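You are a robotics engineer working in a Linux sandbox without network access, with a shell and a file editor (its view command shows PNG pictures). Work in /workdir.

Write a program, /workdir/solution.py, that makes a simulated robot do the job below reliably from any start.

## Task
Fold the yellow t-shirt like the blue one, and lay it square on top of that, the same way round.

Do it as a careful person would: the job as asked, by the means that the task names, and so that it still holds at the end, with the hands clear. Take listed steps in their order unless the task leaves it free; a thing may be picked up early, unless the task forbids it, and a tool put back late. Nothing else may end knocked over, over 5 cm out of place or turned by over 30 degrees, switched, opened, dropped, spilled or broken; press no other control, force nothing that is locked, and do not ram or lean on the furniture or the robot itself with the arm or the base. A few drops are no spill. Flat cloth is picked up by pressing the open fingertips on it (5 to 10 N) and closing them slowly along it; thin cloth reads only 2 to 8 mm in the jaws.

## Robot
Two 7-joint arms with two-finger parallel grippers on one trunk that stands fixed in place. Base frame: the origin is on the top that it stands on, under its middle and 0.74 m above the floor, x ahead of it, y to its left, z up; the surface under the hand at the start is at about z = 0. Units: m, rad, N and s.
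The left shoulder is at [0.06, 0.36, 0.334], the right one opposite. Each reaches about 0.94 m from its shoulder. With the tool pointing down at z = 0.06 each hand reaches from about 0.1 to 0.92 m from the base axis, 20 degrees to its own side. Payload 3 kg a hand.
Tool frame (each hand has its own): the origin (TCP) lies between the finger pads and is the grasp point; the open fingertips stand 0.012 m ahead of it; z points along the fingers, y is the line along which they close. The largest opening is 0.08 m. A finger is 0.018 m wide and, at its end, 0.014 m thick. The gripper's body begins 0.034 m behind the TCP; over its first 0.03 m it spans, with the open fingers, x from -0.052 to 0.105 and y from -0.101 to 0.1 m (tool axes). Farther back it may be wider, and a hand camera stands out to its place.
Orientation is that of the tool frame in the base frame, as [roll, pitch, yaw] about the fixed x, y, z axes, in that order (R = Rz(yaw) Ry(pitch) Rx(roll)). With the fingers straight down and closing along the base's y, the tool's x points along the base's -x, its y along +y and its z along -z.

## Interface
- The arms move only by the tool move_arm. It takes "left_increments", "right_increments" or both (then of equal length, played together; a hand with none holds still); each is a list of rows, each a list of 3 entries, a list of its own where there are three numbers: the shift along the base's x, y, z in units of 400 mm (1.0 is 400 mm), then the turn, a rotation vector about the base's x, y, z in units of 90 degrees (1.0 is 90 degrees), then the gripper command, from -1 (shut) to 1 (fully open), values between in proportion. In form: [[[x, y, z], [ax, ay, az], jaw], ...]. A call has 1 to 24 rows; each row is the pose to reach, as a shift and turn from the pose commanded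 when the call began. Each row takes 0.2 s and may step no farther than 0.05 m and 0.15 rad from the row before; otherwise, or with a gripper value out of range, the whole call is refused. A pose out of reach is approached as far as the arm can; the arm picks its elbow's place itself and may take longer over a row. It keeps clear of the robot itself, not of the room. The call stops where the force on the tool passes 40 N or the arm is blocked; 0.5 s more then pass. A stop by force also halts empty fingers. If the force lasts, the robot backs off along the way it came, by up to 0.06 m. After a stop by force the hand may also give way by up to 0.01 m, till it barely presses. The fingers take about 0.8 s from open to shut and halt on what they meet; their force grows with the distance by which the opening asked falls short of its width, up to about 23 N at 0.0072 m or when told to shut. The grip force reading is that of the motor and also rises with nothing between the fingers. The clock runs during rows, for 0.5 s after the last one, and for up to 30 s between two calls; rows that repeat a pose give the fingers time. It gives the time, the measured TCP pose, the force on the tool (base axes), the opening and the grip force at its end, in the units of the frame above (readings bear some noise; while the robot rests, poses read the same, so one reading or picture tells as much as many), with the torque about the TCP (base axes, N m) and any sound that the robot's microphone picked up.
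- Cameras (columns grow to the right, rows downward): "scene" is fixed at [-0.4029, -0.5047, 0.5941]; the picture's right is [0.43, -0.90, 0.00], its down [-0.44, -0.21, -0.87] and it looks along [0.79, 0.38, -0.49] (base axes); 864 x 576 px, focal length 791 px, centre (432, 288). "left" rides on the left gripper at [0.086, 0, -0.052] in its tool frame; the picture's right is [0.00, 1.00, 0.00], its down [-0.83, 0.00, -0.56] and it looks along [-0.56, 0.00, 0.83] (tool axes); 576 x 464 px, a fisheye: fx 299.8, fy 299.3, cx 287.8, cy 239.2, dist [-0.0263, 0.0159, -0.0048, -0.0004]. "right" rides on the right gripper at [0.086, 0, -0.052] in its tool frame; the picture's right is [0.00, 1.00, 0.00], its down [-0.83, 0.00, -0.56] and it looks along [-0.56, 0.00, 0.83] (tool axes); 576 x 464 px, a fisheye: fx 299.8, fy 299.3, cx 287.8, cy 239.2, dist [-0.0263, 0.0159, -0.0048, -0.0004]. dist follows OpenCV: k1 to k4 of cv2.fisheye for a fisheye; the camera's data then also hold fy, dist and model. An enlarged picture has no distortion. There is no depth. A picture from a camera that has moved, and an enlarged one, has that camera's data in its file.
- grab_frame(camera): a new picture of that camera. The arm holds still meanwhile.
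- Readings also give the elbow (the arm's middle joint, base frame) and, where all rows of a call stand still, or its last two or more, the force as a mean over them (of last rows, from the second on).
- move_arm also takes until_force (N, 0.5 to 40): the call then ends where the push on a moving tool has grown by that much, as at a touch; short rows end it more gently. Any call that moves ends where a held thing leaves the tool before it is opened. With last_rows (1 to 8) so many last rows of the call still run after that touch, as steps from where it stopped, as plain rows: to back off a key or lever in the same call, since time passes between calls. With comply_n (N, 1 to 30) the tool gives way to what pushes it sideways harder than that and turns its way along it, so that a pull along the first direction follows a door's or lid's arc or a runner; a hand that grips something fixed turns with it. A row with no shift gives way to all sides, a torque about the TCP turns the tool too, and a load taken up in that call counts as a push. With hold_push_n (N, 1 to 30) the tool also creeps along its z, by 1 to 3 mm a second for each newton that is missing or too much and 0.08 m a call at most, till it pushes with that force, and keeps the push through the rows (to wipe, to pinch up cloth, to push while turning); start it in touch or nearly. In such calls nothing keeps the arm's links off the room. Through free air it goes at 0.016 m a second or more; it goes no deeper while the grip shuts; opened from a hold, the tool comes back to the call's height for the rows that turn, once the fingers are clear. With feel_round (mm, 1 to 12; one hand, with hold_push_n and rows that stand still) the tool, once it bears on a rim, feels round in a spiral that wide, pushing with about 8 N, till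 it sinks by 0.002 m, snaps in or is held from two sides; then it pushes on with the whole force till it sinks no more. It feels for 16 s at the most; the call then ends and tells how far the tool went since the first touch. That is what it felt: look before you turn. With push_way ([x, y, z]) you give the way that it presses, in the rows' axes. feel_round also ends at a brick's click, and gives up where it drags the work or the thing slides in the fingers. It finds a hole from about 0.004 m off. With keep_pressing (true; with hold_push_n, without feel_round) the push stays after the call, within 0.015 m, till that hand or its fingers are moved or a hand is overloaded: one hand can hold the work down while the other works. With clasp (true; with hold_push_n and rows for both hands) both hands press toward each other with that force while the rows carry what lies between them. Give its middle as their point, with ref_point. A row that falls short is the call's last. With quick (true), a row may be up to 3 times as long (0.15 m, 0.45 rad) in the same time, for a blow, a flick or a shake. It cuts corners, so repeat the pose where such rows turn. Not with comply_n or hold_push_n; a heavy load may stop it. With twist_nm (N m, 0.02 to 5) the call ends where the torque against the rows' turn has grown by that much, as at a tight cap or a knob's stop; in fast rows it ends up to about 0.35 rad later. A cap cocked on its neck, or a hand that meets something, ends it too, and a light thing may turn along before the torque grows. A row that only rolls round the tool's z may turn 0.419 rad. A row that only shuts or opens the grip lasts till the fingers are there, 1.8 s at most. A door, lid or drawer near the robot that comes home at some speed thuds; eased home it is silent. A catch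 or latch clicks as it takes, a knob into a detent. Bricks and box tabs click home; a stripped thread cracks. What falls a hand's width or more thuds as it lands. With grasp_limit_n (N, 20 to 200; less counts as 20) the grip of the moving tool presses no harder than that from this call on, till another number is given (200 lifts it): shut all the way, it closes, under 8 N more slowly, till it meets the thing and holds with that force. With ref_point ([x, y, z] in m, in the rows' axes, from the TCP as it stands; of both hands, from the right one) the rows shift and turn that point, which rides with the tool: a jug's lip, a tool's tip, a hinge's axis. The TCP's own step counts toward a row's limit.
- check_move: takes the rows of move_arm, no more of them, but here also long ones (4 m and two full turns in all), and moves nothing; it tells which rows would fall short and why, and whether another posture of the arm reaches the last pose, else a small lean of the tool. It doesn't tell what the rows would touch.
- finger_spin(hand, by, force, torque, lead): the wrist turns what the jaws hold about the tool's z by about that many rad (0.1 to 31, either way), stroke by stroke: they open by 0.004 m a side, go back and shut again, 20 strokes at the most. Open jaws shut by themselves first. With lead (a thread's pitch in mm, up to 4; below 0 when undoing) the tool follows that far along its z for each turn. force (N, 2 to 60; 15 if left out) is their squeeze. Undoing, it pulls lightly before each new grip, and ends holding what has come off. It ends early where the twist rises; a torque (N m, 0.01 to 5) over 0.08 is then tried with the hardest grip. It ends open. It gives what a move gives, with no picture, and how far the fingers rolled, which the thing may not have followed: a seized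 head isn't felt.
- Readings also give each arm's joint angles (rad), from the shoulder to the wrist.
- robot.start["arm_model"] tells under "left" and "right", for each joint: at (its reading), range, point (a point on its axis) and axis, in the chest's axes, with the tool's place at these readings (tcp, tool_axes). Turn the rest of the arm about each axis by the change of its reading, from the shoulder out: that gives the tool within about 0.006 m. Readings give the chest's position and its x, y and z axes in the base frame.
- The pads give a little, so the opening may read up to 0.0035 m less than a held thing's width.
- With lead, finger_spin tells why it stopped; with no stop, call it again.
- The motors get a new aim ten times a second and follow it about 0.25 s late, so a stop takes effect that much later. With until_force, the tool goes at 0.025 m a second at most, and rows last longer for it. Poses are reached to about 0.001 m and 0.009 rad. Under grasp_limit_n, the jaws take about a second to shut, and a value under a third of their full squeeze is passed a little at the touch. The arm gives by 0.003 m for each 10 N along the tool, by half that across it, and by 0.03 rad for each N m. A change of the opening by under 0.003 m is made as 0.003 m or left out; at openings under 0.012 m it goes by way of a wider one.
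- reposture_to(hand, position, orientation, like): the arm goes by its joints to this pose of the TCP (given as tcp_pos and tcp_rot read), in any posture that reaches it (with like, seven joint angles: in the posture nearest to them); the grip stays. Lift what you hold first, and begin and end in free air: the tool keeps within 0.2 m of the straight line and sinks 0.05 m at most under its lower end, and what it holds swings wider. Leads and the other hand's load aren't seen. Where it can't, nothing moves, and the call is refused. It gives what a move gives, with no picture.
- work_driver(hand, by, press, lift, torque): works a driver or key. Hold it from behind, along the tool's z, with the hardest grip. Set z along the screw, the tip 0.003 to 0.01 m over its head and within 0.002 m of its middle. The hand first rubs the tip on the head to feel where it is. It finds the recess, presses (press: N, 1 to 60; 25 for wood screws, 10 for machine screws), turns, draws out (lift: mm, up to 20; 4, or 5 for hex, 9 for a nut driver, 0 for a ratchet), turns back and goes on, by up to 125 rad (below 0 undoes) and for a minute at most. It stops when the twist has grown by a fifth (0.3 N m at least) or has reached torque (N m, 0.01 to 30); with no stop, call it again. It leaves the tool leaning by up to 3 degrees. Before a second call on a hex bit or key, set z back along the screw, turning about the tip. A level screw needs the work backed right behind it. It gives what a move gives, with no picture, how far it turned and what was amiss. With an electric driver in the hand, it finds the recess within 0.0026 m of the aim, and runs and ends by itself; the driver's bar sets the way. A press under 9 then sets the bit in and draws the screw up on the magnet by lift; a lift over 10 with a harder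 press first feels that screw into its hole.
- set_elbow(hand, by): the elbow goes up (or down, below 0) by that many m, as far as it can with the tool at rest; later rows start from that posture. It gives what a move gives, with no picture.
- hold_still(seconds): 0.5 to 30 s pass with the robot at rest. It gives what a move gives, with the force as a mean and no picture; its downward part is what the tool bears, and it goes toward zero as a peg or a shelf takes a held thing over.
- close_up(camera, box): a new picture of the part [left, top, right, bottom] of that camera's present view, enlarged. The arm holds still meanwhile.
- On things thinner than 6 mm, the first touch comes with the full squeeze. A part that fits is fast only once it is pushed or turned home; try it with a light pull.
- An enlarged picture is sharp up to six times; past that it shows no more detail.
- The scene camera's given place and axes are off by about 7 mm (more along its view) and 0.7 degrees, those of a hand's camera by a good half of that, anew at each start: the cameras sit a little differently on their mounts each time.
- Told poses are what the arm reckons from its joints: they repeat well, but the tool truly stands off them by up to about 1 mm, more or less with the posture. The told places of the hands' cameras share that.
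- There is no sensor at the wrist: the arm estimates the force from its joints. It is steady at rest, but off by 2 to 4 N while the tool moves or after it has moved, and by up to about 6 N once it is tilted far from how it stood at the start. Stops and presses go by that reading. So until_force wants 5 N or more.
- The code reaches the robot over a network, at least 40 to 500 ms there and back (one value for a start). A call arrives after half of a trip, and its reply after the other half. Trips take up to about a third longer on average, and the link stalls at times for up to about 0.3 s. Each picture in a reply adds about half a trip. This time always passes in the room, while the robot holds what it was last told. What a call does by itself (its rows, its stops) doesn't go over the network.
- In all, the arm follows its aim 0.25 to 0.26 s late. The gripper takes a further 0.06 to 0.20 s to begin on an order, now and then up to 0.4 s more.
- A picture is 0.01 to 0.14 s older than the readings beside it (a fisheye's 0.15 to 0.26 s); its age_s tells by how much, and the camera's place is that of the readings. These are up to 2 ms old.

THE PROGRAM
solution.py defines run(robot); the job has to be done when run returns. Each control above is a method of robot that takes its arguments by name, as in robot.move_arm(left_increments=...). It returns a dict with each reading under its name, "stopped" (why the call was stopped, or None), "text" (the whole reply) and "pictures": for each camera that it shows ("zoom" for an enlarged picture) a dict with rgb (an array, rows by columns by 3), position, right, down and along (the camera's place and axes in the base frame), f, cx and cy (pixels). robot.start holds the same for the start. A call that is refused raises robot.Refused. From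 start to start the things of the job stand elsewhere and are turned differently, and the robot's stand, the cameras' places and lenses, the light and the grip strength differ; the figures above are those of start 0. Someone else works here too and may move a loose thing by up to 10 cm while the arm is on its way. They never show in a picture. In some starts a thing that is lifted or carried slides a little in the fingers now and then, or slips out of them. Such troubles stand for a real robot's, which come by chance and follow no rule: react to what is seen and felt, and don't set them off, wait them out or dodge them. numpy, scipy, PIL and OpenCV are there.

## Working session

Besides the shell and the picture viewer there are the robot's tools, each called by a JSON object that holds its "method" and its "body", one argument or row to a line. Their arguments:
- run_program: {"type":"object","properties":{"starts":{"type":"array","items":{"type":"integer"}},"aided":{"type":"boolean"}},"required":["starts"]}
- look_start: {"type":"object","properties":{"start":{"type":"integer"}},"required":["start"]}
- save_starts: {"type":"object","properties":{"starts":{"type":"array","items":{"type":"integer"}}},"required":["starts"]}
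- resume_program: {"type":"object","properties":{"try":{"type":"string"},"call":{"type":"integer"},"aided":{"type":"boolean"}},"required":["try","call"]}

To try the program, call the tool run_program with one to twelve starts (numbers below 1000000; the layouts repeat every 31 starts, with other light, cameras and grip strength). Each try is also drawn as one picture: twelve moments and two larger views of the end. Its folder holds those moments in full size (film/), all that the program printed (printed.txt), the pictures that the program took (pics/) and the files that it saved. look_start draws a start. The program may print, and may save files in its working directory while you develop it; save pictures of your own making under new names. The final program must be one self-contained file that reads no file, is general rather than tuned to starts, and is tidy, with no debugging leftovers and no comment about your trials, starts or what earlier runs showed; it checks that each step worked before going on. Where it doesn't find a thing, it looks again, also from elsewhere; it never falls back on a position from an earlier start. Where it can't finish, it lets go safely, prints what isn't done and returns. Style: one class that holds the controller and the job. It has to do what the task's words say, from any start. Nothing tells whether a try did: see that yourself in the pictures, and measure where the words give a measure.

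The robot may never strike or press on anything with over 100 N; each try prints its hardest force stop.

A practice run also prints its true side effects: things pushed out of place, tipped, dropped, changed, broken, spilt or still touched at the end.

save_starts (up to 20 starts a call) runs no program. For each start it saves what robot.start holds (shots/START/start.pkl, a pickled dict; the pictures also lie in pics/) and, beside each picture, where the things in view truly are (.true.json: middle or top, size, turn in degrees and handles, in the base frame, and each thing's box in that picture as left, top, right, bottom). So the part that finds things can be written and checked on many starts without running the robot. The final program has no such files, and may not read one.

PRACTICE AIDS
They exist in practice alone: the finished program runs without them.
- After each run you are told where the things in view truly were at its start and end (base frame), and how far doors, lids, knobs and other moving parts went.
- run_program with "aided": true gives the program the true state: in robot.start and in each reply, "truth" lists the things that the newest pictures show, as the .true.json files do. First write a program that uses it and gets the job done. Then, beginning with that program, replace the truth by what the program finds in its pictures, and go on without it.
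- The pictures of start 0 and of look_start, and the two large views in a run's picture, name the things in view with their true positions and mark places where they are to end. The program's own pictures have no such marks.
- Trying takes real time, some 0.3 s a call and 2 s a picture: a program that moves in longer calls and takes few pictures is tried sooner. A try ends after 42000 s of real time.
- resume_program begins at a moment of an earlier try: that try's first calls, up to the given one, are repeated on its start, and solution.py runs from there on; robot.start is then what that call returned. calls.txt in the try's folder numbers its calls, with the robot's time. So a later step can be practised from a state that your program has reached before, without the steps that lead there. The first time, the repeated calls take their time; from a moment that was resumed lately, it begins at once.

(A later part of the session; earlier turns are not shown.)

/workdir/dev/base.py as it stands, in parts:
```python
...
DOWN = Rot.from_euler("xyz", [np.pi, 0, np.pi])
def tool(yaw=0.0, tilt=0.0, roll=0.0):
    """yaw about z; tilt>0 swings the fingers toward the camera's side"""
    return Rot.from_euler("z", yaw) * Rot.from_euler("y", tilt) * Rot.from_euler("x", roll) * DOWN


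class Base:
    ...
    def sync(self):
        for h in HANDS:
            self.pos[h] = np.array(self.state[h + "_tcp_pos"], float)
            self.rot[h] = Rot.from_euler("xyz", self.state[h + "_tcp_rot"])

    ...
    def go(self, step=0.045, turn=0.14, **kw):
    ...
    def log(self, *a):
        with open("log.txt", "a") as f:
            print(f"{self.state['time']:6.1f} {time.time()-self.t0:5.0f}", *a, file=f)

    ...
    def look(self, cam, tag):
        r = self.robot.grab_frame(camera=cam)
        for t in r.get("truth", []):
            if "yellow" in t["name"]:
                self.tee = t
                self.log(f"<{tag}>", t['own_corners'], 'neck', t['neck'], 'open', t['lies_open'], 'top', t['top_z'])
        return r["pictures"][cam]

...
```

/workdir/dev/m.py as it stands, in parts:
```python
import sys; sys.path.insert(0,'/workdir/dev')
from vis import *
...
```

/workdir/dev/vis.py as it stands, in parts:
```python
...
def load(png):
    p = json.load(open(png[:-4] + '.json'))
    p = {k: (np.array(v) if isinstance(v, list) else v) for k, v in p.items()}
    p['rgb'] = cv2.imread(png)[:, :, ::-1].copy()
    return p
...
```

View /workdir/tmp/a.png

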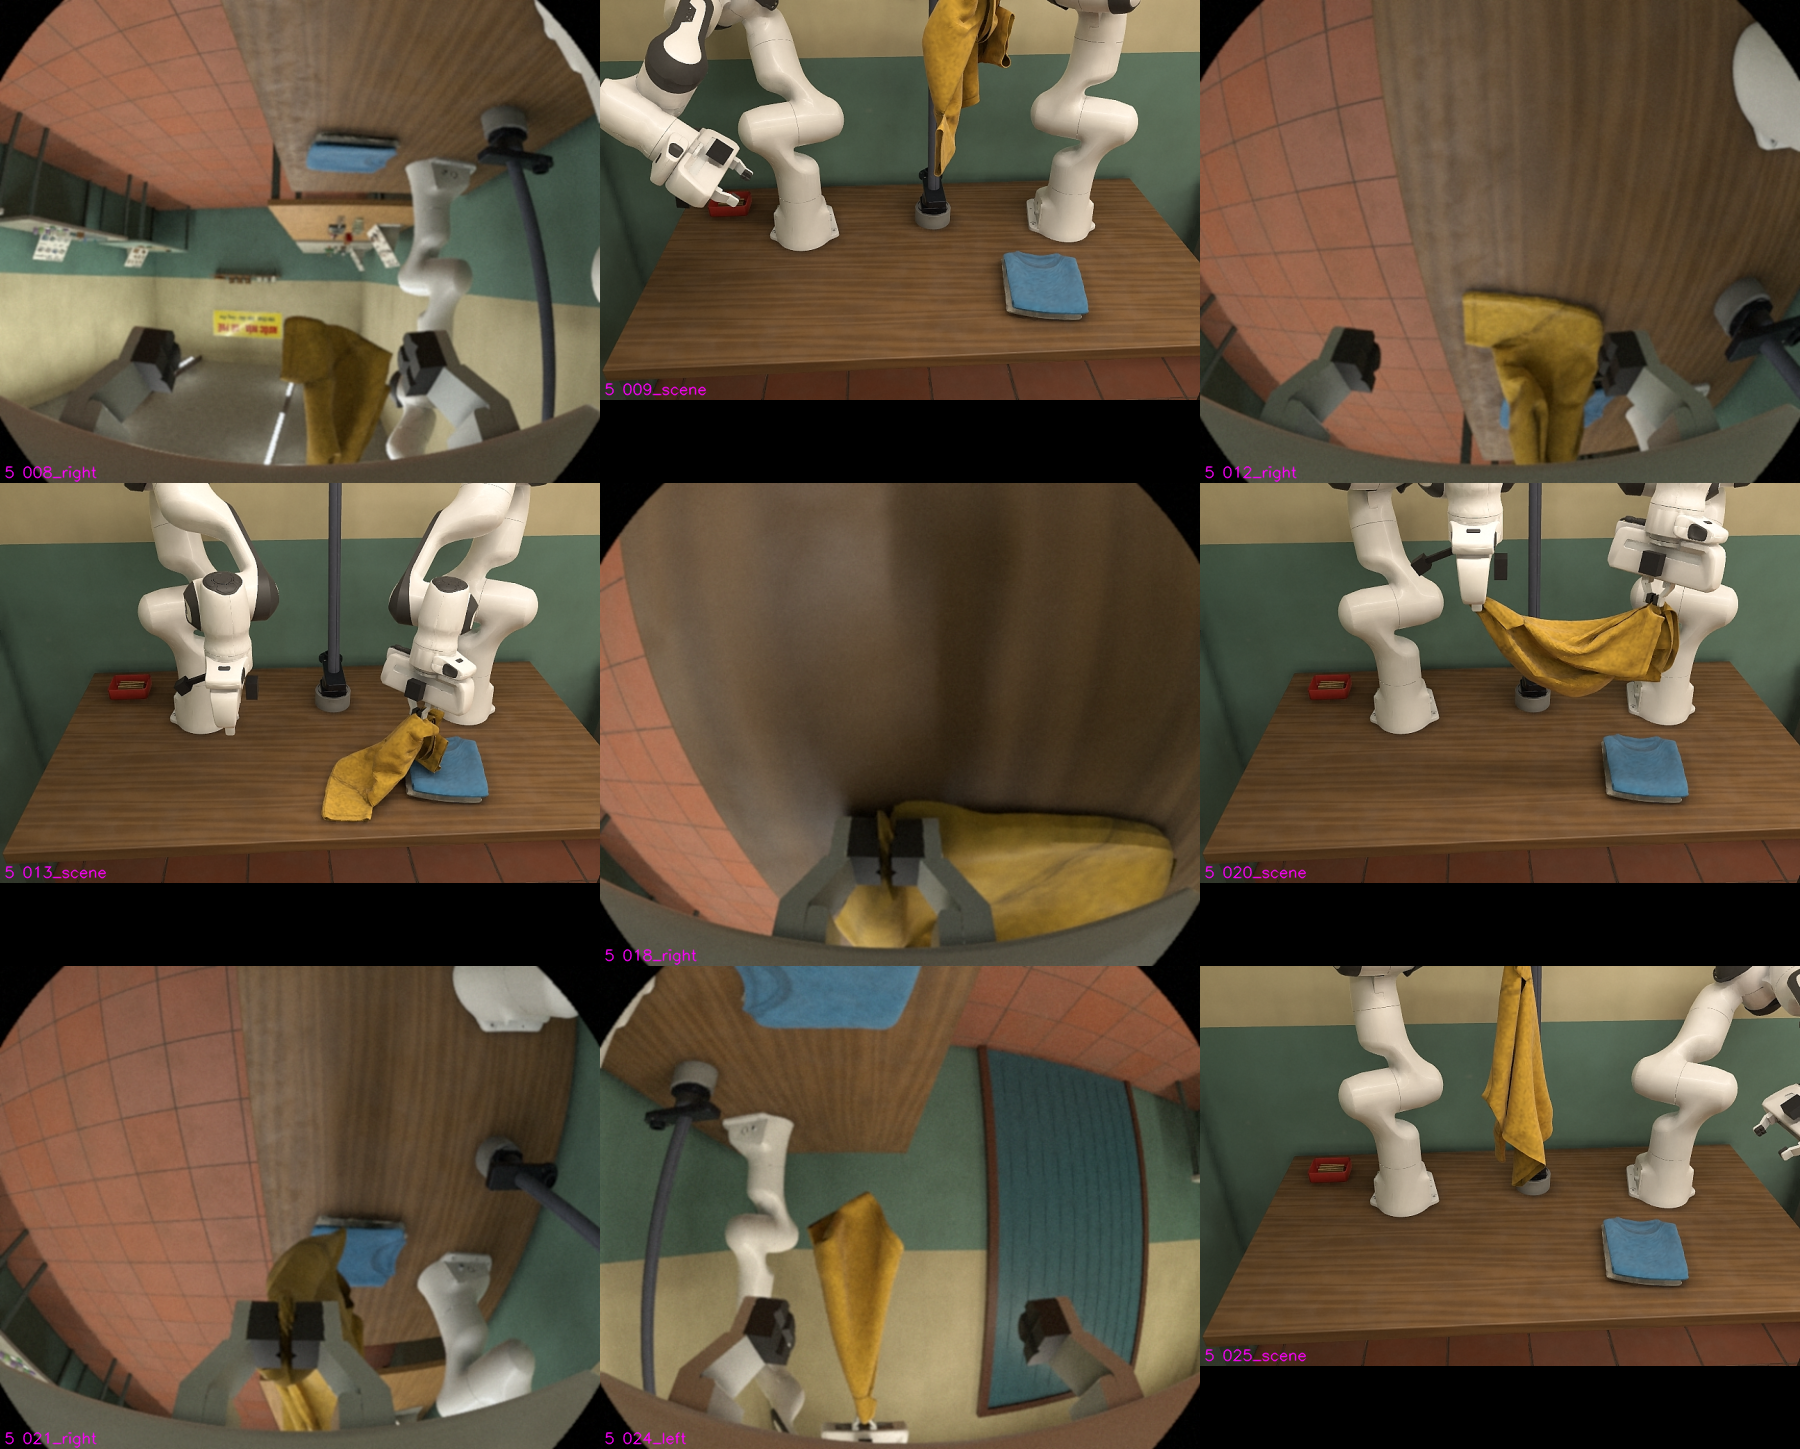

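```bash
cd /workdir; cat > dev/e5.py <<'EOF'

def run(robot):
    import os
    S = int(os.getcwd().split('start')[-1])
    rng = np.random.default_rng(S)
    b = Base(robot)
    data = []
    b.go(left=([0.35, 0.6, 0.4], tool(0, 0)), right=([0.42, -0.4, 0.3], tool(0, 0)))
    h = 'right'
    for i in range(25):
        a = rng.uniform(-0.6, 0.9); r = rng.uniform(0.33, 0.5)
        p = np.array([0.06 + r * np.cos(a), -0.36 + r * np.sin(a), rng.uniform(0.2, 0.6)])
        R = Rot.from_euler('z', a) * Rot.from_euler('y', rng.uniform(-0.3, 0.5)) * Rot.from_euler('x', rng.uniform(-0.3, 0.3)) * Rot.from_euler('z', rng.uniform(-1.5, 1.5)) * DOWN
        q0, p0, R0 = b.state[h + '_joint angles'], b.pos[h].copy(), b.rot[h]
        r = b.go(right=(p, R))
        data.append((q0, p0, R0.as_rotvec(), p, R.as_rotvec(), r[h + '_joint angles'], r['stopped'], r['text']))
        b.sync()
    pickle.dump(data, open('data.pkl', 'wb'))
    # fall-short reports
    r = b.go(right=([0.42, -0.1, 0.3], tool(np.pi / 2, 0)), left=([0.42, 0.3, 0.3], tool(-np.pi / 2, 0)))
    c = robot.check_move(left_increments=[[[0, -0.3 / 0.4, 0], [0, 0, 0], 1]])
    b.log(c.keys(), c['text'])
    r = b.go(left=([0.42, 0.0, 0.3], None))
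    b.log(r['stopped'], r['text'])
    b.sync()
    r = b.go(left=([0.42, 0.3, 0.3], None))
    b.log(r['stopped'], r['text'][:200])
    r = robot.reposture_to(hand='right', position=[0.42, -0.4, 0.3], orientation=tool(0, 0).as_euler('xyz').tolist(), like=[0, -0.4, 0, 2.6, 0, 0.9, 0])
    b.log(r['stopped'], r['text'])
EOF
cat dev/base.py dev/e5.py > solution.py
```

```text
(no output)
```

{"method": "run_program", "body": {
  "starts": [16,17]
}}

```text
start 16: the program ran to its end; ended at 88 s after 31 calls; force stops 0; side effects: none; picture: runs/010_start16/film.png
truly, at the start (base frame, m): yellow t-shirt middle [0.239, -0.121, 0.022], its own corners (two of the hem, then the upper outer ends) [[0.293, -0.107, 0.003], [0.234, -0.126, 0.002], [0.218, -0.054, 0.001], [0.261, -0.242, 0.002]], the middle of its top edge [0.188, -0.147, 0.002], 22% lying open; folded blue t-shirt middle [0.318, 0.323, 0.031], turned 90.0 degrees; folded white t-shirt middle [0.308, 0.321, 0.01], turned 87.0 degrees
truly, at the end (base frame, m): yellow t-shirt middle [0.239, -0.121, 0.022], its own corners (two of the hem, then the upper outer ends) [[0.293, -0.107, 0.003], [0.234, -0.126, 0.002], [0.218, -0.054, 0.001], [0.261, -0.242, 0.002]], the middle of its top edge [0.188, -0.147, 0.002], 22% lying open; folded blue t-shirt middle [0.318, 0.323, 0.031], turned 90.0 degrees; folded white t-shirt middle [0.308, 0.321, 0.01], turned 87.0 degrees

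start 17: the program ran to its end; ended at 82 s after 31 calls; force stops 0; side effects: none; picture: runs/010_start17/film.png
truly, at the start (base frame, m): yellow t-shirt middle [0.283, -0.086, 0.022], its own corners (two of the hem, then the upper outer ends) [[0.33, -0.056, 0.003], [0.28, -0.092, 0.002], [0.242, -0.029, 0.001], [0.342, -0.194, 0.002]], the middle of its top edge [0.242, -0.127, 0.002], 22% lying open; folded blue t-shirt middle [0.31, 0.314, 0.031], turned 100.0 degrees; folded white t-shirt middle [0.3, 0.302, 0.01], turned 98.0 degrees
truly, at the end (base frame, m): yellow t-shirt middle [0.283, -0.086, 0.022], its own corners (two of the hem, then the upper outer ends) [[0.33, -0.056, 0.003], [0.28, -0.092, 0.002], [0.242, -0.029, 0.001], [0.342, -0.194, 0.002]], the middle of its top edge [0.242, -0.127, 0.002], 22% lying open; folded blue t-shirt middle [0.31, 0.314, 0.031], turned 100.0 degrees; folded white t-shirt middle [0.3, 0.302, 0.01], turned 98.0 degrees
```

```bash
cd /workdir; cat runs/010_start16/log.txt | grep -v -E 'ft_torque|grip_force|chest|joints allow|_width' | cut -c1-600
cat > dev/kin.py <<'EOF'
import numpy as np
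from scipy.spatial.transform import Rotation as Rot
PT = np.array([[0,0,0],[0,0,0],[0,0,.316],[.0825,0,.316],[0,0,.7],[0,0,.7],[-.088,0,.807]])
TCP = np.array([-.088,0,.907])
LO = np.array([-2.862,-1.728,-2.862,.105,-2.862,-.576,-3.648]); HI = np.array([2.862,1.728,2.862,3.037,2.862,3.124,2.077])
def fk(q, side):
    q = np.atleast_2d(q); n = len(q)
    R = np.tile(np.eye(3), (n,1,1)); p = np.tile([0.06, 0.36*side, 0.334], (n,1)); last = np.zeros(3)
    P, A, Rs = [], [], []
    for i in range(7):
        p = p + R @ (PT[i]-last); last = PT[i]
        ax = np.array([0,1.,0]) if i % 2 else np.array([0,0,-side*1.])
        P.append(p); A.append(R @ ax)
        R = R @ Rot.from_rotvec(q[:, i:i+1]*ax).as_matrix(); Rs.append(R)
    return np.stack(P,1), np.stack(A,1), p + R @ (TCP-last), R
def ik(q, side, p, Rt, W=np.ones(7), it=3):
    q = np.atleast_2d(q).copy()
    for _ in range(it):
        P, A, t, R = fk(q, side)
        J = np.concatenate([np.cross(A, t[:,None]-P), A], 2).transpose(0,2,1)*W
        e = np.concatenate([p-t, Rot.from_matrix(Rt @ R.transpose(0,2,1)).as_rotvec()],1)
        q += W*(J.transpose(0,2,1) @ np.linalg.solve(J@J.transpose(0,2,1)+1e-5*np.eye(6), e[...,None]))[...,0]
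        q = np.clip(q, LO, HI)
    return q
EOF
python3 -c "
import sys; sys.path.insert(0,'dev')
from kin import *
import pickle
np.set_printoptions(precision=2,suppress=True,linewidth=200)
for q0,p0,R0,p,R,q1,st,tx in pickle.load(open('runs/010_start16/data.pkl','rb')):
    R0=Rot.from_rotvec(R0);R=Rot.from_rotvec(R);w=(R*R0.inv()).as_rotvec();q=np.array(q0)
    for k in range(1,21): q=ik(q,-1,p0+(p-p0)*k/20,(Rot.from_rotvec(w*k/20)*R0).as_matrix())
    print(np.array(q1),q[0]-q1,fk(q,-1)[0][0,3]-fk(np.array(q1),-1)[0][0,3],(st or '')[:80])
"
```

```text
  79.8    50 dict_keys(['stopped', 'text', 'every row is in reach', 'pictures']) every row is in reach
  83.2    53 None time: 83.2
left_tcp_pos: [0.4195, 0.0018, 0.2997]
left_tcp_rot: [-3.14, 0.002, 1.573]
left_ft_force: [-2.0, 9.3, -0.1]
left_joint angles: [2.009, -0.225, -1.187, 2.248, -0.248, 0.993, -0.6]
left_elbow: [0.147, 0.364, 0.6492]
right_tcp_pos: [0.4198, -0.1023, 0.2991]
right_tcp_rot: [3.14, 0.008, -1.574]
right_ft_force: [0.8, -6.7, 0.7]
right_joint angles: [0.463, -0.281, 0.152, 2.464, 0.061, 0.951, -0.993]
right_elbow: [0.0459, -0.3529, 0.66]
  85.3    54 None time: 85.3
left_tcp_pos: [0.4209, 0.2987, 0.3005]
left_tcp_rot: [3.14, 0.004, 1.574]
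left_ft_force: [1.1, -0.1, -0.1]
left_joi
  85.3    55 None time: 87.6
left_tcp_pos: [0.4208, 0.2987, 0.3006]
left_tcp_rot: [-3.141, 0.0, 1.574]
left_ft_force: [1.3, 0.2, -0.3]
left_joint angles: [1.225, -0.93, -0.956, 2.621, -0.752, 1.278, -0.778]
left_elbow: [0.047, 0.5939, 0.561]
right_tcp_pos: [0.4193, -0.4002, 0.2999]
right_tcp_rot: [-3.14, 0.004, 3.141]
right_ft_force: [0.6, 1.4, 0.7]
right_joint angles: [-0.12, -0.548, 0.009, 2.695, 0.003, 0.99, -0.115]
right_elbow: [-0.0332, -0.3481, 0.6469]
[-0.13 -0.32  0.37  2.66  0.26  0.78  1.22] [-0.   -0.    0.    0.    0.01 -0.   -0.01] [-0.  0. -0.] 
[ 0.23  0.16  0.56  2.17 -0.26  1.22 -0.4 ] [-0.02 -0.    0.02  0.   -0.   -0.01  0.01] [-0. -0.  0.] 
[-0.38  0.09 -0.04  1.26  0.1   2.28  1.03] [-0.02 -0.    0.03  0.   -0.   -0.   -0.  ] [-0. -0.  0.] 
[-0.19 -0.55  0.11  1.97  0.1   1.65  0.2 ] [ 0.05  0.   -0.03 -0.   -0.02  0.    0.02] [ 0.   -0.01  0.  ] 
[-0.23 -0.49 -0.16  2.1   0.03  1.56 -0.23] [-0.   -0.    0.    0.    0.   -0.01 -0.  ] [-0.  0. -0.] 
[-0.1  -0.1  -0.28  1.79 -0.2   1.81 -1.36] [-0. -0.  0.  0. -0. -0.  0.] [-0.  0.  0.] 
[ 0.11 -0.02  0.62  1.4  -0.07  1.96  1.32] [-0.01 -0.    0.01  0.    0.   -0.   -0.  ] [-0. -0.  0.] 
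[ 0.21 -0.55  0.11  2.36  0.41  1.1   0.01] [ 0. -0. -0.  0. -0. -0.  0.] [-0. -0. -0.] 
[-0.02 -0.13 -0.5   1.76  0.09  1.62 -0.92] [ 0.01 -0.   -0.    0.    0.   -0.01 -0.  ] [-0. -0.  0.] 
[ 0.07 -0.35  0.39  2.4  -0.08  1.31  0.93] [ 0.01 -0.   -0.01  0.    0.   -0.   -0.01] [-0. -0.  0.] 
[ 0.24 -0.48 -0.51  2.18 -0.05  1.47 -1.26] [ 0.01 -0.01 -0.    0.   -0.   -0.    0.01] [-0. -0. -0.] 
[-0.47 -0.63 -0.03  2.24  0.07  1.52  1.25] [ 0.02  0.   -0.02  0.   -0.01 -0.   -0.  ] [-0. -0.  0.] 
[-0.27 -0.33 -0.18  2.37  0.25  0.94  0.58] [-0.   -0.    0.    0.    0.01 -0.01  0.  ] [-0.  0. -0.] 
[-0.35 -0.59 -0.14  2.45  0.04  1.04  0.57] [ 0.    0.    0.   -0.01 -0.    0.01 -0.  ] [ 0. -0.  0.] 
[ 0.04 -0.52  0.62  2.04  0.28  1.74  1.03] [-0.01 -0.    0.01 -0.    0.    0.   -0.  ] [-0.  0. -0.] 
[ 0.01 -0.33  0.48  2.12  0.19  1.72  0.67] [-0.01 -0.    0.01  0.    0.   -0.01 -0.  ] [-0.  0. -0.] 
[ 0.19 -0.13  0.7   1.96 -0.03  1.58  0.44] [-0.01  0.    0.01 -0.    0.    0.    0.  ] [ 0.  0. -0.] 
[-0.19 -0.37  0.23  2.42  0.06  1.32  0.61] [-0.02 -0.    0.02 -0.    0.01  0.   -0.01] [-0.  0. -0.] 
[ 0.26 -0.33  0.04  2.23  0.08  1.5  -1.51] [-0.01 -0.    0.01  0.01  0.   -0.    0.  ] [-0.  0. -0.] 
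[-0.2  -0.41  0.1   2.   -0.05  1.51 -0.04] [ 0.03  0.   -0.02 -0.   -0.01 -0.    0.  ] [ 0. -0.  0.] 
[ 0.54 -0.66  0.14  2.36  0.2   1.52 -1.49] [ 0. -0. -0.  0. -0. -0.  0.] [-0. -0. -0.] 
[ 0.02 -0.25 -0.53  1.63  0.01  1.71 -1.3 ] [ 0. -0. -0.  0.  0. -0.  0.] [-0. -0. -0.] 
[ 0.16 -0.42  0.05  1.8  -0.07  1.81 -0.6 ] [ 0.01  0.   -0.01 -0.    0.    0.   -0.  ] [ 0. -0.  0.] 
[ 0.13 -0.39  0.03  2.76 -0.03  0.92 -0.43] [-0.    0.    0.01 -0.    0.    0.    0.01] [0. 0. 0.] 
[ 0.07 -0.49 -0.14  2.03 -0.24  1.39 -0.98] [-0. -0.  0.  0. -0. -0. -0.] [-0.  0. -0.] 
```

```bash
cd /workdir
mkdir -p src; cat > src/00_head.py <<'EOF'
"""Shake out a crumpled t-shirt, fold it like the blue one and lay it on that pile."""
from itertools import product

import cv2
import numpy as np
from scipy import ndimage
from scipy.spatial.transform import Rotation

HANDS = ("left", "right")
SIDE = {"left": 1.0, "right": -1.0}
OTHER = {"left": "right", "right": "left"}

# The right arm with all joints at zero, from its shoulder; the left one is its mirror image.
SHOULDER = np.array([0.06, -0.36, 0.334])
JOINT_POINTS = np.array([[0, 0, 0], [0, 0, 0], [0, 0, 0.316], [0.0825, 0, 0.316], [0, 0, 0.7], [0, 0, 0.7],
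                         [-0.088, 0, 0.907]])
JOINT_LOW = np.array([-2.7, -1.6, -2.7, 0.75, -2.7, -0.4, -3.5])
JOINT_HIGH = np.array([2.7, 1.6, 2.7, 2.93, 2.7, 3.0, 1.95])
# Balls that cover an arm: the joint that carries each, its offset from that joint's point, its radius.
BALLS = np.array([
    [0, 0, 0, -0.27, 0.09], [0, 0, 0, -0.13, 0.065], [0, 0, 0.065, 0, 0.065], [0, 0, -0.065, 0, 0.065],
    [1, 0, 0, 0.11, 0.075], [1, 0, 0, 0.21, 0.062], [2, 0.0825, 0.06, 0, 0.062], [2, 0.0825, -0.06, 0, 0.062],
    [3, -0.0825, 0, 0.09, 0.062], [4, 0, 0, -0.2, 0.068], [4, 0, 0, -0.1, 0.085], [4, 0, 0.075, -0.01, 0.052],
    [4, 0, -0.075, -0.01, 0.052], [5, 0, 0, 0, 0.055], [5, -0.088, 0, -0.015, 0.055], [6, 0, 0, -0.135, 0.06],
    [6, 0, 0.068, -0.067, 0.04], [6, 0, -0.068, -0.067, 0.04], [6, -0.012, 0, -0.06, 0.042],
    [6, 0.086, 0, -0.056, 0.027], [6, 0, 0, -0.012, 0.024]])
TRUNK_BALLS, WRIST_BALLS, HAND_BALLS = slice(0, 5), slice(11, None), slice(16, 20)
MAST = np.array([-0.04, 0.0])
TIP = 0.012
FINGERS_DOWN = np.diag([-1.0, 1.0, -1.0])

# How dearly a hand's yaw, tilt and roll may depart from those asked.
LOOSE, HOLDING, PINCHING, AIMING = (0.1, 0.4, 0.4), (1.5, 1.0, 1.0), (2.0, 2.0, 60.0), (2.0, 10.0, 10.0)


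def unit(v):
    v = np.asarray(v, float)
    return v / (np.linalg.norm(v) + 1e-12)


def heading(v):
    return float(np.arctan2(v[1], v[0]))


def along(angle):
    return np.array([np.cos(angle), np.sin(angle)])


def wrap(angle):
    return (angle + np.pi) % (2 * np.pi) - np.pi


def tool_axes(angles):
    """The tool's axes for yaw, tilt (about the closing line) and roll; all zero is fingers down, camera behind."""
    angles = np.asarray(angles, float)
    turns = Rotation.from_euler("ZYX", angles.reshape(-1, 3)).as_matrix()
    return (turns @ FINGERS_DOWN).reshape(angles.shape + (3,))


class Trouble(Exception):
    """A step did not go as meant; the job goes on from a fresh look."""


class ShirtFolder:
    """The controller of both arms and the job. A pose is x, y, z, yaw, tilt, roll and the jaws' opening."""

    def __init__(self, robot):
        self.robot = robot
        self.state = robot.start
        self.pose = {}
        self.opening = {h: 0.08 for h in HANDS}
        self.walls = np.array([-0.22, 0.66, -0.56, 0.56])
        self.read(robot.start)

    def trace(self, *words, **things):
        pass
EOF
cat > src/10_arm.py <<'EOF'

    # ------------------------------------------------------------------ moving

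    def read(self, reply):
        """Take over a reply's readings, with each yaw counted as the wrist has wound it."""
        self.state = reply
        for h in HANDS:
            place, joints = np.array(reply[h + "_tcp_pos"], float), reply[h + "_joint angles"]
            axes = Rotation.from_euler("xyz", reply[h + "_tcp_rot"]).as_matrix()
            angles = Rotation.from_matrix(axes @ FINGERS_DOWN).as_euler("ZYX")
            wound = heading(place[:2] - self.shoulder(h)) + SIDE[h] * joints[6]
            angles[0] = wound + wrap(angles[0] - wound)
            self.pose[h] = np.r_[place, angles, self.opening[h]]
        return reply

    @staticmethod
    def shoulder(hand):
        return SHOULDER[:2] * [1, -SIDE[hand]]

    def send(self, rows, **options):
        """One call of move_arm through the poses rows[hand]."""
        for h, poses in rows.items():
            shifts = (poses[:, :3] - self.pose[h][:3]) / 0.4
            turns = Rotation.from_matrix(tool_axes(poses[:, 3:6]) @ tool_axes(self.pose[h][3:6]).T).as_rotvec()
            jaws = np.clip(poses[:, 6] / 0.04 - 1, -1, 1)
            options[h + "_increments"] = [[s.tolist(), (t / (np.pi / 2)).tolist(), float(j)]
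                                          for s, t, j in zip(shifts, turns, jaws)]
            self.opening[h] = float(poses[-1, 6])
        return self.read(self.robot.move_arm(**options))

    def follow(self, route, step=0.045):
        """Move through the poses route[hand], both hands in step; step is the way per row, for each leg."""
        chains = {h: np.vstack([self.pose[h], poses]) for h, poses in route.items()}
        legs = np.abs(np.diff(np.stack(list(chains.values())), axis=1))
        counts = np.maximum(np.linalg.norm(legs[..., :3], axis=2) / step, legs[..., 3:6].sum(2) / 0.14).max(0)
        rows = {h: self.spread(chain, np.ceil(counts + 1e-6).astype(int)) for h, chain in chains.items()}
        total = len(next(iter(rows.values())))
        for part in np.array_split(np.arange(total), -(-total // 24)):
            reply = self.send({h: poses[part] for h, poses in rows.items()})
            if reply["stopped"]:
                raise Trouble(reply["stopped"])
            if any(np.linalg.norm(self.pose[h][:3] - rows[h][part[-1], :3]) > 0.02 for h in rows):
                raise Trouble("a hand fell short of its way")

    @staticmethod
    def spread(chain, counts):
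        """The poses along a chain (second last axis) with counts[i] steps on leg i."""
        legs = np.repeat(np.arange(len(counts)), counts)
        share = np.concatenate([np.arange(1, n + 1) / n for n in counts])[:, None]
        return chain[..., legs, :] * (1 - share) + chain[..., legs + 1, :] * share

    # ---------------------------------------------------------------- planning

    @staticmethod
    def links(joints):
        """Each joint's point and axes for a batch of right-arm postures; the last point is the TCP."""
        x, y, z = (np.tile(axis, (len(joints), 1)) for axis in np.eye(3))
        point, points, frames = np.tile(SHOULDER, (len(joints), 1)), [], []
        for i, (dx, _, dz) in enumerate(np.diff(JOINT_POINTS, axis=0, prepend=0)):
            point = point + dx * x + dz * z
            c, s = np.cos(joints[:, i:i + 1]), np.sin(joints[:, i:i + 1])
            if i % 2:
                x, z = c * x - s * z, s * x + c * z
            else:
                x, y = c * x + s * y, c * y - s * x
            points.append(point)
            frames.append(np.stack([x, y, z], 2))
        return np.stack(points, 1), np.stack(frames, 1)

    def foresee(self, hand, poses):
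        """The joints, the balls and the tool's lag as the arm follows each of a batch of ways by least motion."""
        flip = -SIDE[hand]
        places, axes = poses[..., :3] * [1, flip, 1], tool_axes(poses[..., 3:6] * [flip, 1, flip])
        joints = np.tile(self.state[hand + "_joint angles"], (len(poses), 1))
        points, frames = self.links(joints)
        carrier, way = BALLS[:, 0].astype(int), []
        for i in range(poses.shape[1]):
            hinges = frames[:, np.arange(7), :, [2, 1, 2, 1, 2, 1, 2]].swapaxes(0, 1)
            slope = np.concatenate([np.cross(hinges, points[:, 6:] - points), hinges], 2)
            turn = axes[:, i] @ frames[:, 6].swapaxes(1, 2)
            twist = (turn - turn.swapaxes(1, 2))[:, [2, 0, 1], [1, 2, 0]] / 2
            miss = np.concatenate([places[:, i] - points[:, 6], twist], 1)[..., None]
            joints = joints + (slope @ np.linalg.solve(slope.swapaxes(1, 2) @ slope + 2e-4 * np.eye(6), miss))[..., 0]
            points, frames = self.links(joints)
            balls = points[:, carrier] + (frames[:, carrier] * BALLS[:, None, 1:4]).sum(3)
            way.append((joints, balls * [1, flip, 1], np.linalg.norm(places[:, i] - points[:, 6], axis=1)))
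        return [np.stack(part, 1) for part in zip(*way)]

    def faults(self, ways):
        """How far, in metres, each step of a batch of ways comes within the margins of each kind of danger."""
        def gaps(a, b, radii_a, radii_b):
            squares = (a * a).sum(3)[..., None] + (b * b).sum(3)[..., None, :] - 2 * a @ b.swapaxes(2, 3)
            return (np.sqrt(np.abs(squares)) - radii_b).min(3) - radii_a

        radii, found, bodies = BALLS[:, 4], [], []
        for h in HANDS:
            if h not in ways:
                bodies.append(self.foresee(h, self.pose[h][None, None])[1])
                continue
            joints, balls, lag = self.foresee(h, ways[h])
            x, y, z = np.moveaxis(balls, 3, 0)
            room = np.minimum.reduce([x - self.walls[0], self.walls[1] - x, y - self.walls[2], self.walls[3] - y])
            found += [0.15 * np.maximum(JOINT_LOW - joints, joints - JOINT_HIGH), lag[..., None] - 0.006,
                      (radii - room)[..., 4:], radii + 0.055 - np.hypot(x - MAST[0], y - MAST[1]),
                      radii + 0.075 - np.linalg.norm(balls - [0, 0, 0.06], axis=3),
                      (radii + 0.008 - z)[..., HAND_BALLS],
                      0.025 - gaps(balls[:, :, WRIST_BALLS], balls[:, :, TRUNK_BALLS], radii[WRIST_BALLS],
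                                   radii[TRUNK_BALLS])]
            bodies.append(balls)
        found.append(0.02 - gaps(*bodies, radii, radii))
        return np.stack([np.linalg.norm(np.maximum(f, 0), axis=2) for f in found], 2)

    def ease(self, route, stiffness, rounds):
        """Turn the hands of a route as little as keeps the arms clear; gives route, cost and worst fault."""
        hands = list(route)
        chains = np.stack([np.vstack([self.pose[h], route[h]]) for h in hands])
        legs = np.abs(np.diff(chains, axis=1))
        lengths = np.linalg.norm(legs[..., :3], axis=2)
        counts = np.ceil(np.maximum(lengths / 0.05, legs[..., 3:6].sum(2) / 0.25).max(0) + 1e-6).astype(int)
        weights = np.array([stiffness[h] for h in hands], float)
        steady = 0.08 / (lengths[:, 1:, None] + 0.02)

        def errors(turns):
            tried = np.repeat(chains[None], len(turns), 0)
            tried[:, :, 1:, 3:6] += turns
            faults = self.faults({h: self.spread(tried[:, i], counts) for i, h in enumerate(hands)})
            parts = (turns * weights, np.diff(turns, axis=2) * steady, 80 * faults)
            return np.concatenate([p.reshape(len(turns), -1) for p in parts], 1), faults.max((1, 2)), tried

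        turns = np.zeros(weights.shape)
        nudges = 0.02 * np.eye(turns.size).reshape((-1,) + turns.shape)
        error, worst, tried = (part[0] for part in errors(turns[None]))
        for _ in range(rounds):
            if worst < 0.001 and not turns.any():
                break
            slope = (errors(turns + nudges)[0] - error) / 0.02
            moves = np.array([np.linalg.solve(slope @ slope.T + damping * np.eye(turns.size), -slope @ error)
                              for damping in (0.01, 0.3, 2, 10, 60, 400)])
            options = turns + np.clip(moves, -0.5, 0.5).reshape((-1,) + turns.shape)
            found = errors(options)
            best = np.argmin((found[0] ** 2).sum(1))
            gain = error @ error - found[0][best] @ found[0][best]
            if gain > 0:
                turns, (error, worst, tried) = options[best], (part[best] for part in found)
            if gain < 0.02 * (error @ error):
                break
        return {h: tried[i, 1:] for i, h in enumerate(hands)}, error @ error + 0.004 * counts.sum(), worst

    def plan(self, route, stiffness, either_way=()):
        """The best clear form of a route; the hands in either_way may also be turned by half turns."""
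        route = {h: np.array(poses, float) for h, poses in route.items()}
        choices = []
        for h, poses in route.items():
            period = np.pi if h in either_way else 2 * np.pi
            arm = np.arctan2(*(poses[:, :2] - self.shoulder(h)).T[::-1])
            middle = np.mean(arm - poses[:, 3]) - 0.78 * SIDE[h]
            turns = sorted(period * np.arange(-4, 5), key=lambda turn: abs(turn - middle))
            choices.append(turns[:2] if h in either_way else [0.0])
        variants = [{h: poses + turn * np.eye(7)[3] for (h, poses), turn in zip(route.items(), choice)}
                    for choice in product(*choices)]
        if len(variants) > 2:
            variants = sorted(variants, key=lambda variant: self.ease(variant, stiffness, 2)[1])[:2]
        best, cost, worst = min((self.ease(variant, stiffness, 10) for variant in variants), key=lambda r: r[1])
        self.trace("plan", cost=cost, worst=worst)
        if worst > 0.02:
            raise Trouble("no clear way for the arms")
        return best
EOF
cat > dev/mock.py <<'EOF'
"""offline stand-in for the robot: kinematics only"""
import sys, pickle; sys.path.insert(0,'/workdir/dev')
import numpy as np, kin
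from scipy.spatial.transform import Rotation as Rot
class Mock:
    class Refused(Exception): pass
    def __init__(s, start):
        s.start = pickle.load(open(f'/workdir/shots/{start}/start.pkl','rb'))
        s.q = {h: np.array(s.start[h+'_joint angles'])[None] for h in ('left','right')}; s.t = 0; s.hist=[]
    def reply(s):
        r = dict(stopped=None, time=s.t)
        for h, sd in (('left',1),('right',-1)):
            _,_,t,R = kin.fk(s.q[h], sd)
            r[h+'_tcp_pos']=t[0].tolist(); r[h+'_tcp_rot']=Rot.from_matrix(R[0]).as_euler('xyz').tolist(); r[h+'_joint angles']=s.q[h][0].tolist()
            r[h+'_width']=0.004; r[h+'_ft_force']=[0,0,0]; r[h+'_grip_force']=20
        return r
    def move_arm(s, **kw):
        for h, sd in (('left',1),('right',-1)):
            rows = kw.get(h+'_increments')
            if not rows: continue
            _,_,t,R = kin.fk(s.q[h], sd); last=(np.zeros(3),Rot.identity())
            for sh, tu, j in rows:
                sh=np.array(sh)*.4; tu=Rot.from_rotvec(np.array(tu)*np.pi/2)
                assert np.linalg.norm(sh-last[0])<=(.15 if kw.get('quick') else .05) and (tu*last[1].inv()).magnitude()<=(.45 if kw.get('quick') else .15), 'step'
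                last=(sh,tu)
                p=t[0]+sh
                if kw.get('until_force'): p[2]=max(p[2],0.014)
                s.q[h]=kin.ik(s.q[h],sd,p,tu.as_matrix()@R[0])
            n=len(rows)
        s.t += .2*n+.7
        return s.reply()
    def reposture_to(s, hand, position, orientation, like):
        s.q[hand]=kin.ik(np.array(like,float), 1 if hand=='left' else -1, np.array(position), Rot.from_euler('xyz',orientation).as_matrix(), it=20); s.t+=2
        return s.reply()
    def hold_still(s, seconds): s.t+=seconds; return s.reply()
EOF
cat src/00_head.py src/10_arm.py > tmp/core.py; cat > tmp/t1.py <<'EOF'
import sys,time; sys.path[:0]=['/workdir/dev','/workdir/tmp']
from core import *; from mock import Mock
np.set_printoptions(precision=2,suppress=True,linewidth=200)
class D(ShirtFolder):
    def trace(s,*a,**k): print(*a,k)
def test(name,tr,st,either=HANDS,walls=(-.22,.9,-.75,.6)):
    m=Mock(16); b=D(m); b.walls=np.array(walls)
    for h in HANDS: b.read(m.reposture_to(h,[0.38,0.36*SIDE[h],0.45],Rotation.from_matrix(tool_axes([0,0.4,0])).as_euler('xyz'),[0,-.4,0,2.2,0,1.8,0]))
    t=time.time(); print('==',name)
    try: r=b.plan(tr,{h:st for h in tr},either)
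    except Trouble as e: print(e); return
    print(round(time.time()-t,2),'s')
    for i in range(len(st)):
        b.follow({h:r[h][i:i+1] for h in r}); print(*[x for h in r for x in (r[h][i,:6],np.array(b.state[h+'_joint angles'])[[1,3]])])
def P(pts,yaw): return [[*p,yaw,0,0,0.05] for p in pts]
if __name__=='__main__':
    Y=np.pi/2
    xs=[(.42,.12),(.42,.012),(.42,.2),(.54,.36),(.39,.18),(.24,.02),(.26,.12)]
    st=[LOOSE,PINCHING,HOLDING,HOLDING,HOLDING,HOLDING,LOOSE]
    for y in (-.1,-.21): test('side lay',{'left':P([(x,y,z) for x,z in xs],Y),'right':P([(x,y-.41,z) for x,z in xs],Y)},st)
    for inner in HANDS:
      for yaw in (0,Y,.8,-.8):
        ys=[(-.1,.12),(-.1,.012),(-.15,.12),(-.3,.19),(-.43,.13),(-.5,.04),(-.5,.14)]
        test(f'half inner={inner} yaw={yaw}',{h:P([(.28 if h==inner else .43,y,z) for y,z in ys],yaw) for h in HANDS},st)
EOF
python3 tmp/t1.py
```

```text
== side lay
plan {'cost': np.float64(0.39474773569922117), 'worst': np.float64(0.0007420925060333649)}
1.32 s
[ 0.42 -0.1   0.12 -1.57  0.    0.  ] [0.46 2.09] [ 0.42 -0.51  0.12  1.52  0.14  0.03] [-0.01  2.76]
[ 0.42 -0.1   0.01 -1.57  0.    0.  ] [0.7  2.03] [ 0.42 -0.51  0.01  1.56  0.04  0.  ] [0.39 2.7 ]
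[ 0.42 -0.1   0.2  -1.57  0.    0.  ] [0.31 2.07] [ 0.42 -0.51  0.2   1.57 -0.01 -0.  ] [-0.26  2.73]
[ 0.54 -0.1   0.36 -1.57  0.    0.  ] [0.38 1.52] [ 0.54 -0.51  0.36  1.57 -0.    0.  ] [-0.16  2.17]
[ 0.39 -0.1   0.18 -1.57  0.    0.  ] [0.3  2.15] [ 0.39 -0.51  0.18  1.57 -0.01  0.04] [-0.27  2.8 ]
[ 0.24 -0.1   0.02 -1.57  0.    0.  ] [0.53 2.35] [ 0.24 -0.51  0.02  1.55 -0.14  0.39] [0.22 2.92]
[ 0.26 -0.1   0.12 -1.57  0.    0.  ] [0.28 2.39] [ 0.26 -0.51  0.12  1.53 -0.16  0.42] [-0.21  2.89]
== side lay
plan {'cost': np.float64(0.16399449803202676), 'worst': np.float64(0.00017683231967986489)}
1.45 s
[ 0.42 -0.21  0.12 -1.57 -0.   -0.  ] [0.7 1.7] [ 0.42 -0.62  0.12 -1.59 -0.05 -0.03] [0.11 2.59]
[ 0.42 -0.21  0.01 -1.57 -0.   -0.  ] [0.91 1.64] [ 0.42 -0.62  0.01 -1.57 -0.01 -0.  ] [0.45 2.53]
[ 0.42 -0.21  0.2  -1.57 -0.    0.  ] [0.58 1.68] [ 0.42 -0.62  0.2  -1.57  0.01  0.01] [-0.1   2.57]
[ 0.54 -0.21  0.36 -1.57 -0.01  0.  ] [0.74 0.97] [ 0.54 -0.62  0.36 -1.57  0.    0.  ] [-0.03  2.03]
[ 0.39 -0.21  0.18 -1.57  0.   -0.  ] [0.57 1.76] [ 0.39 -0.62  0.18 -1.57 -0.01 -0.01] [-0.11  2.65]
[ 0.24 -0.21  0.02 -1.57  0.   -0.  ] [0.73 1.97] [ 0.24 -0.62  0.02 -1.57  0.04 -0.03] [0.27 2.88]
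[ 0.26 -0.21  0.12 -1.57  0.   -0.  ] [0.54 2.  ] [ 0.26 -0.62  0.12 -1.56  0.08  0.  ] [-0.16  2.91]
== half inner=left yaw=0
plan {'cost': np.float64(25.179341759502037), 'worst': np.float64(0.04688094807961511)}
no clear way for the arms
== half inner=left yaw=1.5707963267948966
plan {'cost': np.float64(5.7575953795850126), 'worst': np.float64(0.003889421392003333)}
1.2 s
[ 0.28 -0.1   0.12 -4.59  0.25 -0.13] [0.25 2.51] [ 0.43 -0.1   0.12  1.84 -0.51  0.42] [0.29 2.29]
[ 0.28 -0.1   0.01 -4.55  0.42 -0.  ] [0.63 2.42] [ 0.43 -0.1   0.01  2.01 -0.3   0.  ] [0.46 2.43]
[ 0.28 -0.15  0.12 -4.51  0.23 -0.19] [0.32 2.34] [ 0.43 -0.15  0.12  1.78 -0.41  0.38] [0.21 2.4 ]
[ 0.28 -0.3   0.19 -4.6   0.15 -0.17] [0.53 1.76] [ 0.43 -0.3   0.19  1.68 -0.3   0.68] [0.14 2.29]
[ 0.28 -0.43  0.13 -4.61  0.26  0.01] [1.03 1.11] [ 0.43 -0.43  0.13  1.74 -0.42  0.58] [0.29 2.3 ]
[ 0.28 -0.5   0.04 -4.53  0.61  0.08] [1.55 0.52] [ 0.43 -0.5   0.04  1.7  -0.33  0.35] [0.45 2.37]
[ 0.28 -0.5   0.14 -4.57  0.62  0.21] [1.28 0.84] [ 0.43 -0.5   0.14  1.81 -0.32  0.43] [0.21 2.35]
== half inner=left yaw=0.8
plan {'cost': np.float64(6.634912826952151), 'worst': np.float64(0.006249950876055999)}
1.0 s
[ 0.28 -0.1   0.12  0.89  0.37 -0.13] [0.3 2.5] [ 0.43 -0.1   0.12  0.44  0.98  0.26] [0.63 1.82]
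[ 0.28 -0.1   0.01  0.69  0.02 -0.  ] [0.54 2.32] [ 0.43 -0.1   0.01  0.59  0.63  0.  ] [0.66 2.03]
[ 0.28 -0.15  0.12  0.71  0.01 -0.13] [0.33 2.29] [ 0.43 -0.15  0.12  0.82  0.56  0.15] [0.33 2.21]
[ 0.28 -0.3   0.19  0.74  0.18 -0.07] [0.54 1.73] [ 0.43 -0.3   0.19  0.87  0.44  0.55] [0.11 2.3 ]
[ 0.28 -0.43  0.13  0.49  0.25 -0.15] [1.06 1.  ] [ 0.43 -0.43  0.13  0.79  0.4   0.51] [0.22 2.34]
[ 0.28 -0.5   0.04  0.23  0.24 -0.62] [1.54 0.54] [ 0.43 -0.5   0.04  0.83  0.1   0.32] [0.34 2.48]
[ 0.28 -0.5   0.14 -0.11  0.12 -0.6 ] [1.29 0.72] [ 0.43 -0.5   0.14  1.02  0.19  0.54] [0.2  2.32]
== half inner=left yaw=-0.8
plan {'cost': np.float64(5.444063890499622), 'worst': np.float64(0.005609080080201506)}
1.05 s
[ 0.28 -0.1   0.12 -0.88 -0.25 -0.16] [0.26 2.54] [ 0.43 -0.1   0.12 -1.35  0.13 -0.38] [0.28 2.32]
[ 0.28 -0.1   0.01 -0.77 -0.32 -0.  ] [0.59 2.45] [ 0.43 -0.1   0.01 -1.14  0.24 -0.  ] [0.52 2.51]
[ 0.28 -0.15  0.12 -0.83 -0.43 -0.18] [0.35 2.46] [ 0.43 -0.15  0.12 -1.15 -0.09 -0.36] [0.21 2.38]
[ 0.28 -0.3   0.19 -0.75 -0.07  0.05] [0.59 1.63] [ 0.43 -0.3   0.19 -0.88  0.57 -0.14] [-0.01  2.46]
[ 0.28 -0.43  0.13 -0.68 -0.03 -0.2 ] [1.13 0.87] [ 0.43 -0.43  0.13 -0.84  0.39 -0.6 ] [0.24 2.33]
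[ 0.28 -0.5   0.04 -0.8  -0.5  -0.43] [1.52 0.59] [ 0.43 -0.5   0.04 -0.91  0.3  -0.47] [0.42 2.36]
[ 0.28 -0.5   0.14 -0.77 -0.3  -0.55] [1.32 0.7 ] [ 0.43 -0.5   0.14 -0.95  0.43 -0.33] [0.18 2.36]
== half inner=right yaw=0
plan {'cost': np.float64(341.57303510238165), 'worst': np.float64(0.0895882810796254)}
no clear way for the arms
== half inner=right yaw=1.5707963267948966
plan {'cost': np.float64(459.5684622002472), 'worst': np.float64(0.14672630133575837)}
no clear way for the arms
== half inner=right yaw=0.8
plan {'cost': np.float64(243.67835121774795), 'worst': np.float64(0.08926737984664834)}
no clear way for the arms
== half inner=right yaw=-0.8
plan {'cost': np.float64(762.6541936916036), 'worst': np.float64(0.13085490271738204)}
no clear way for the arms
```

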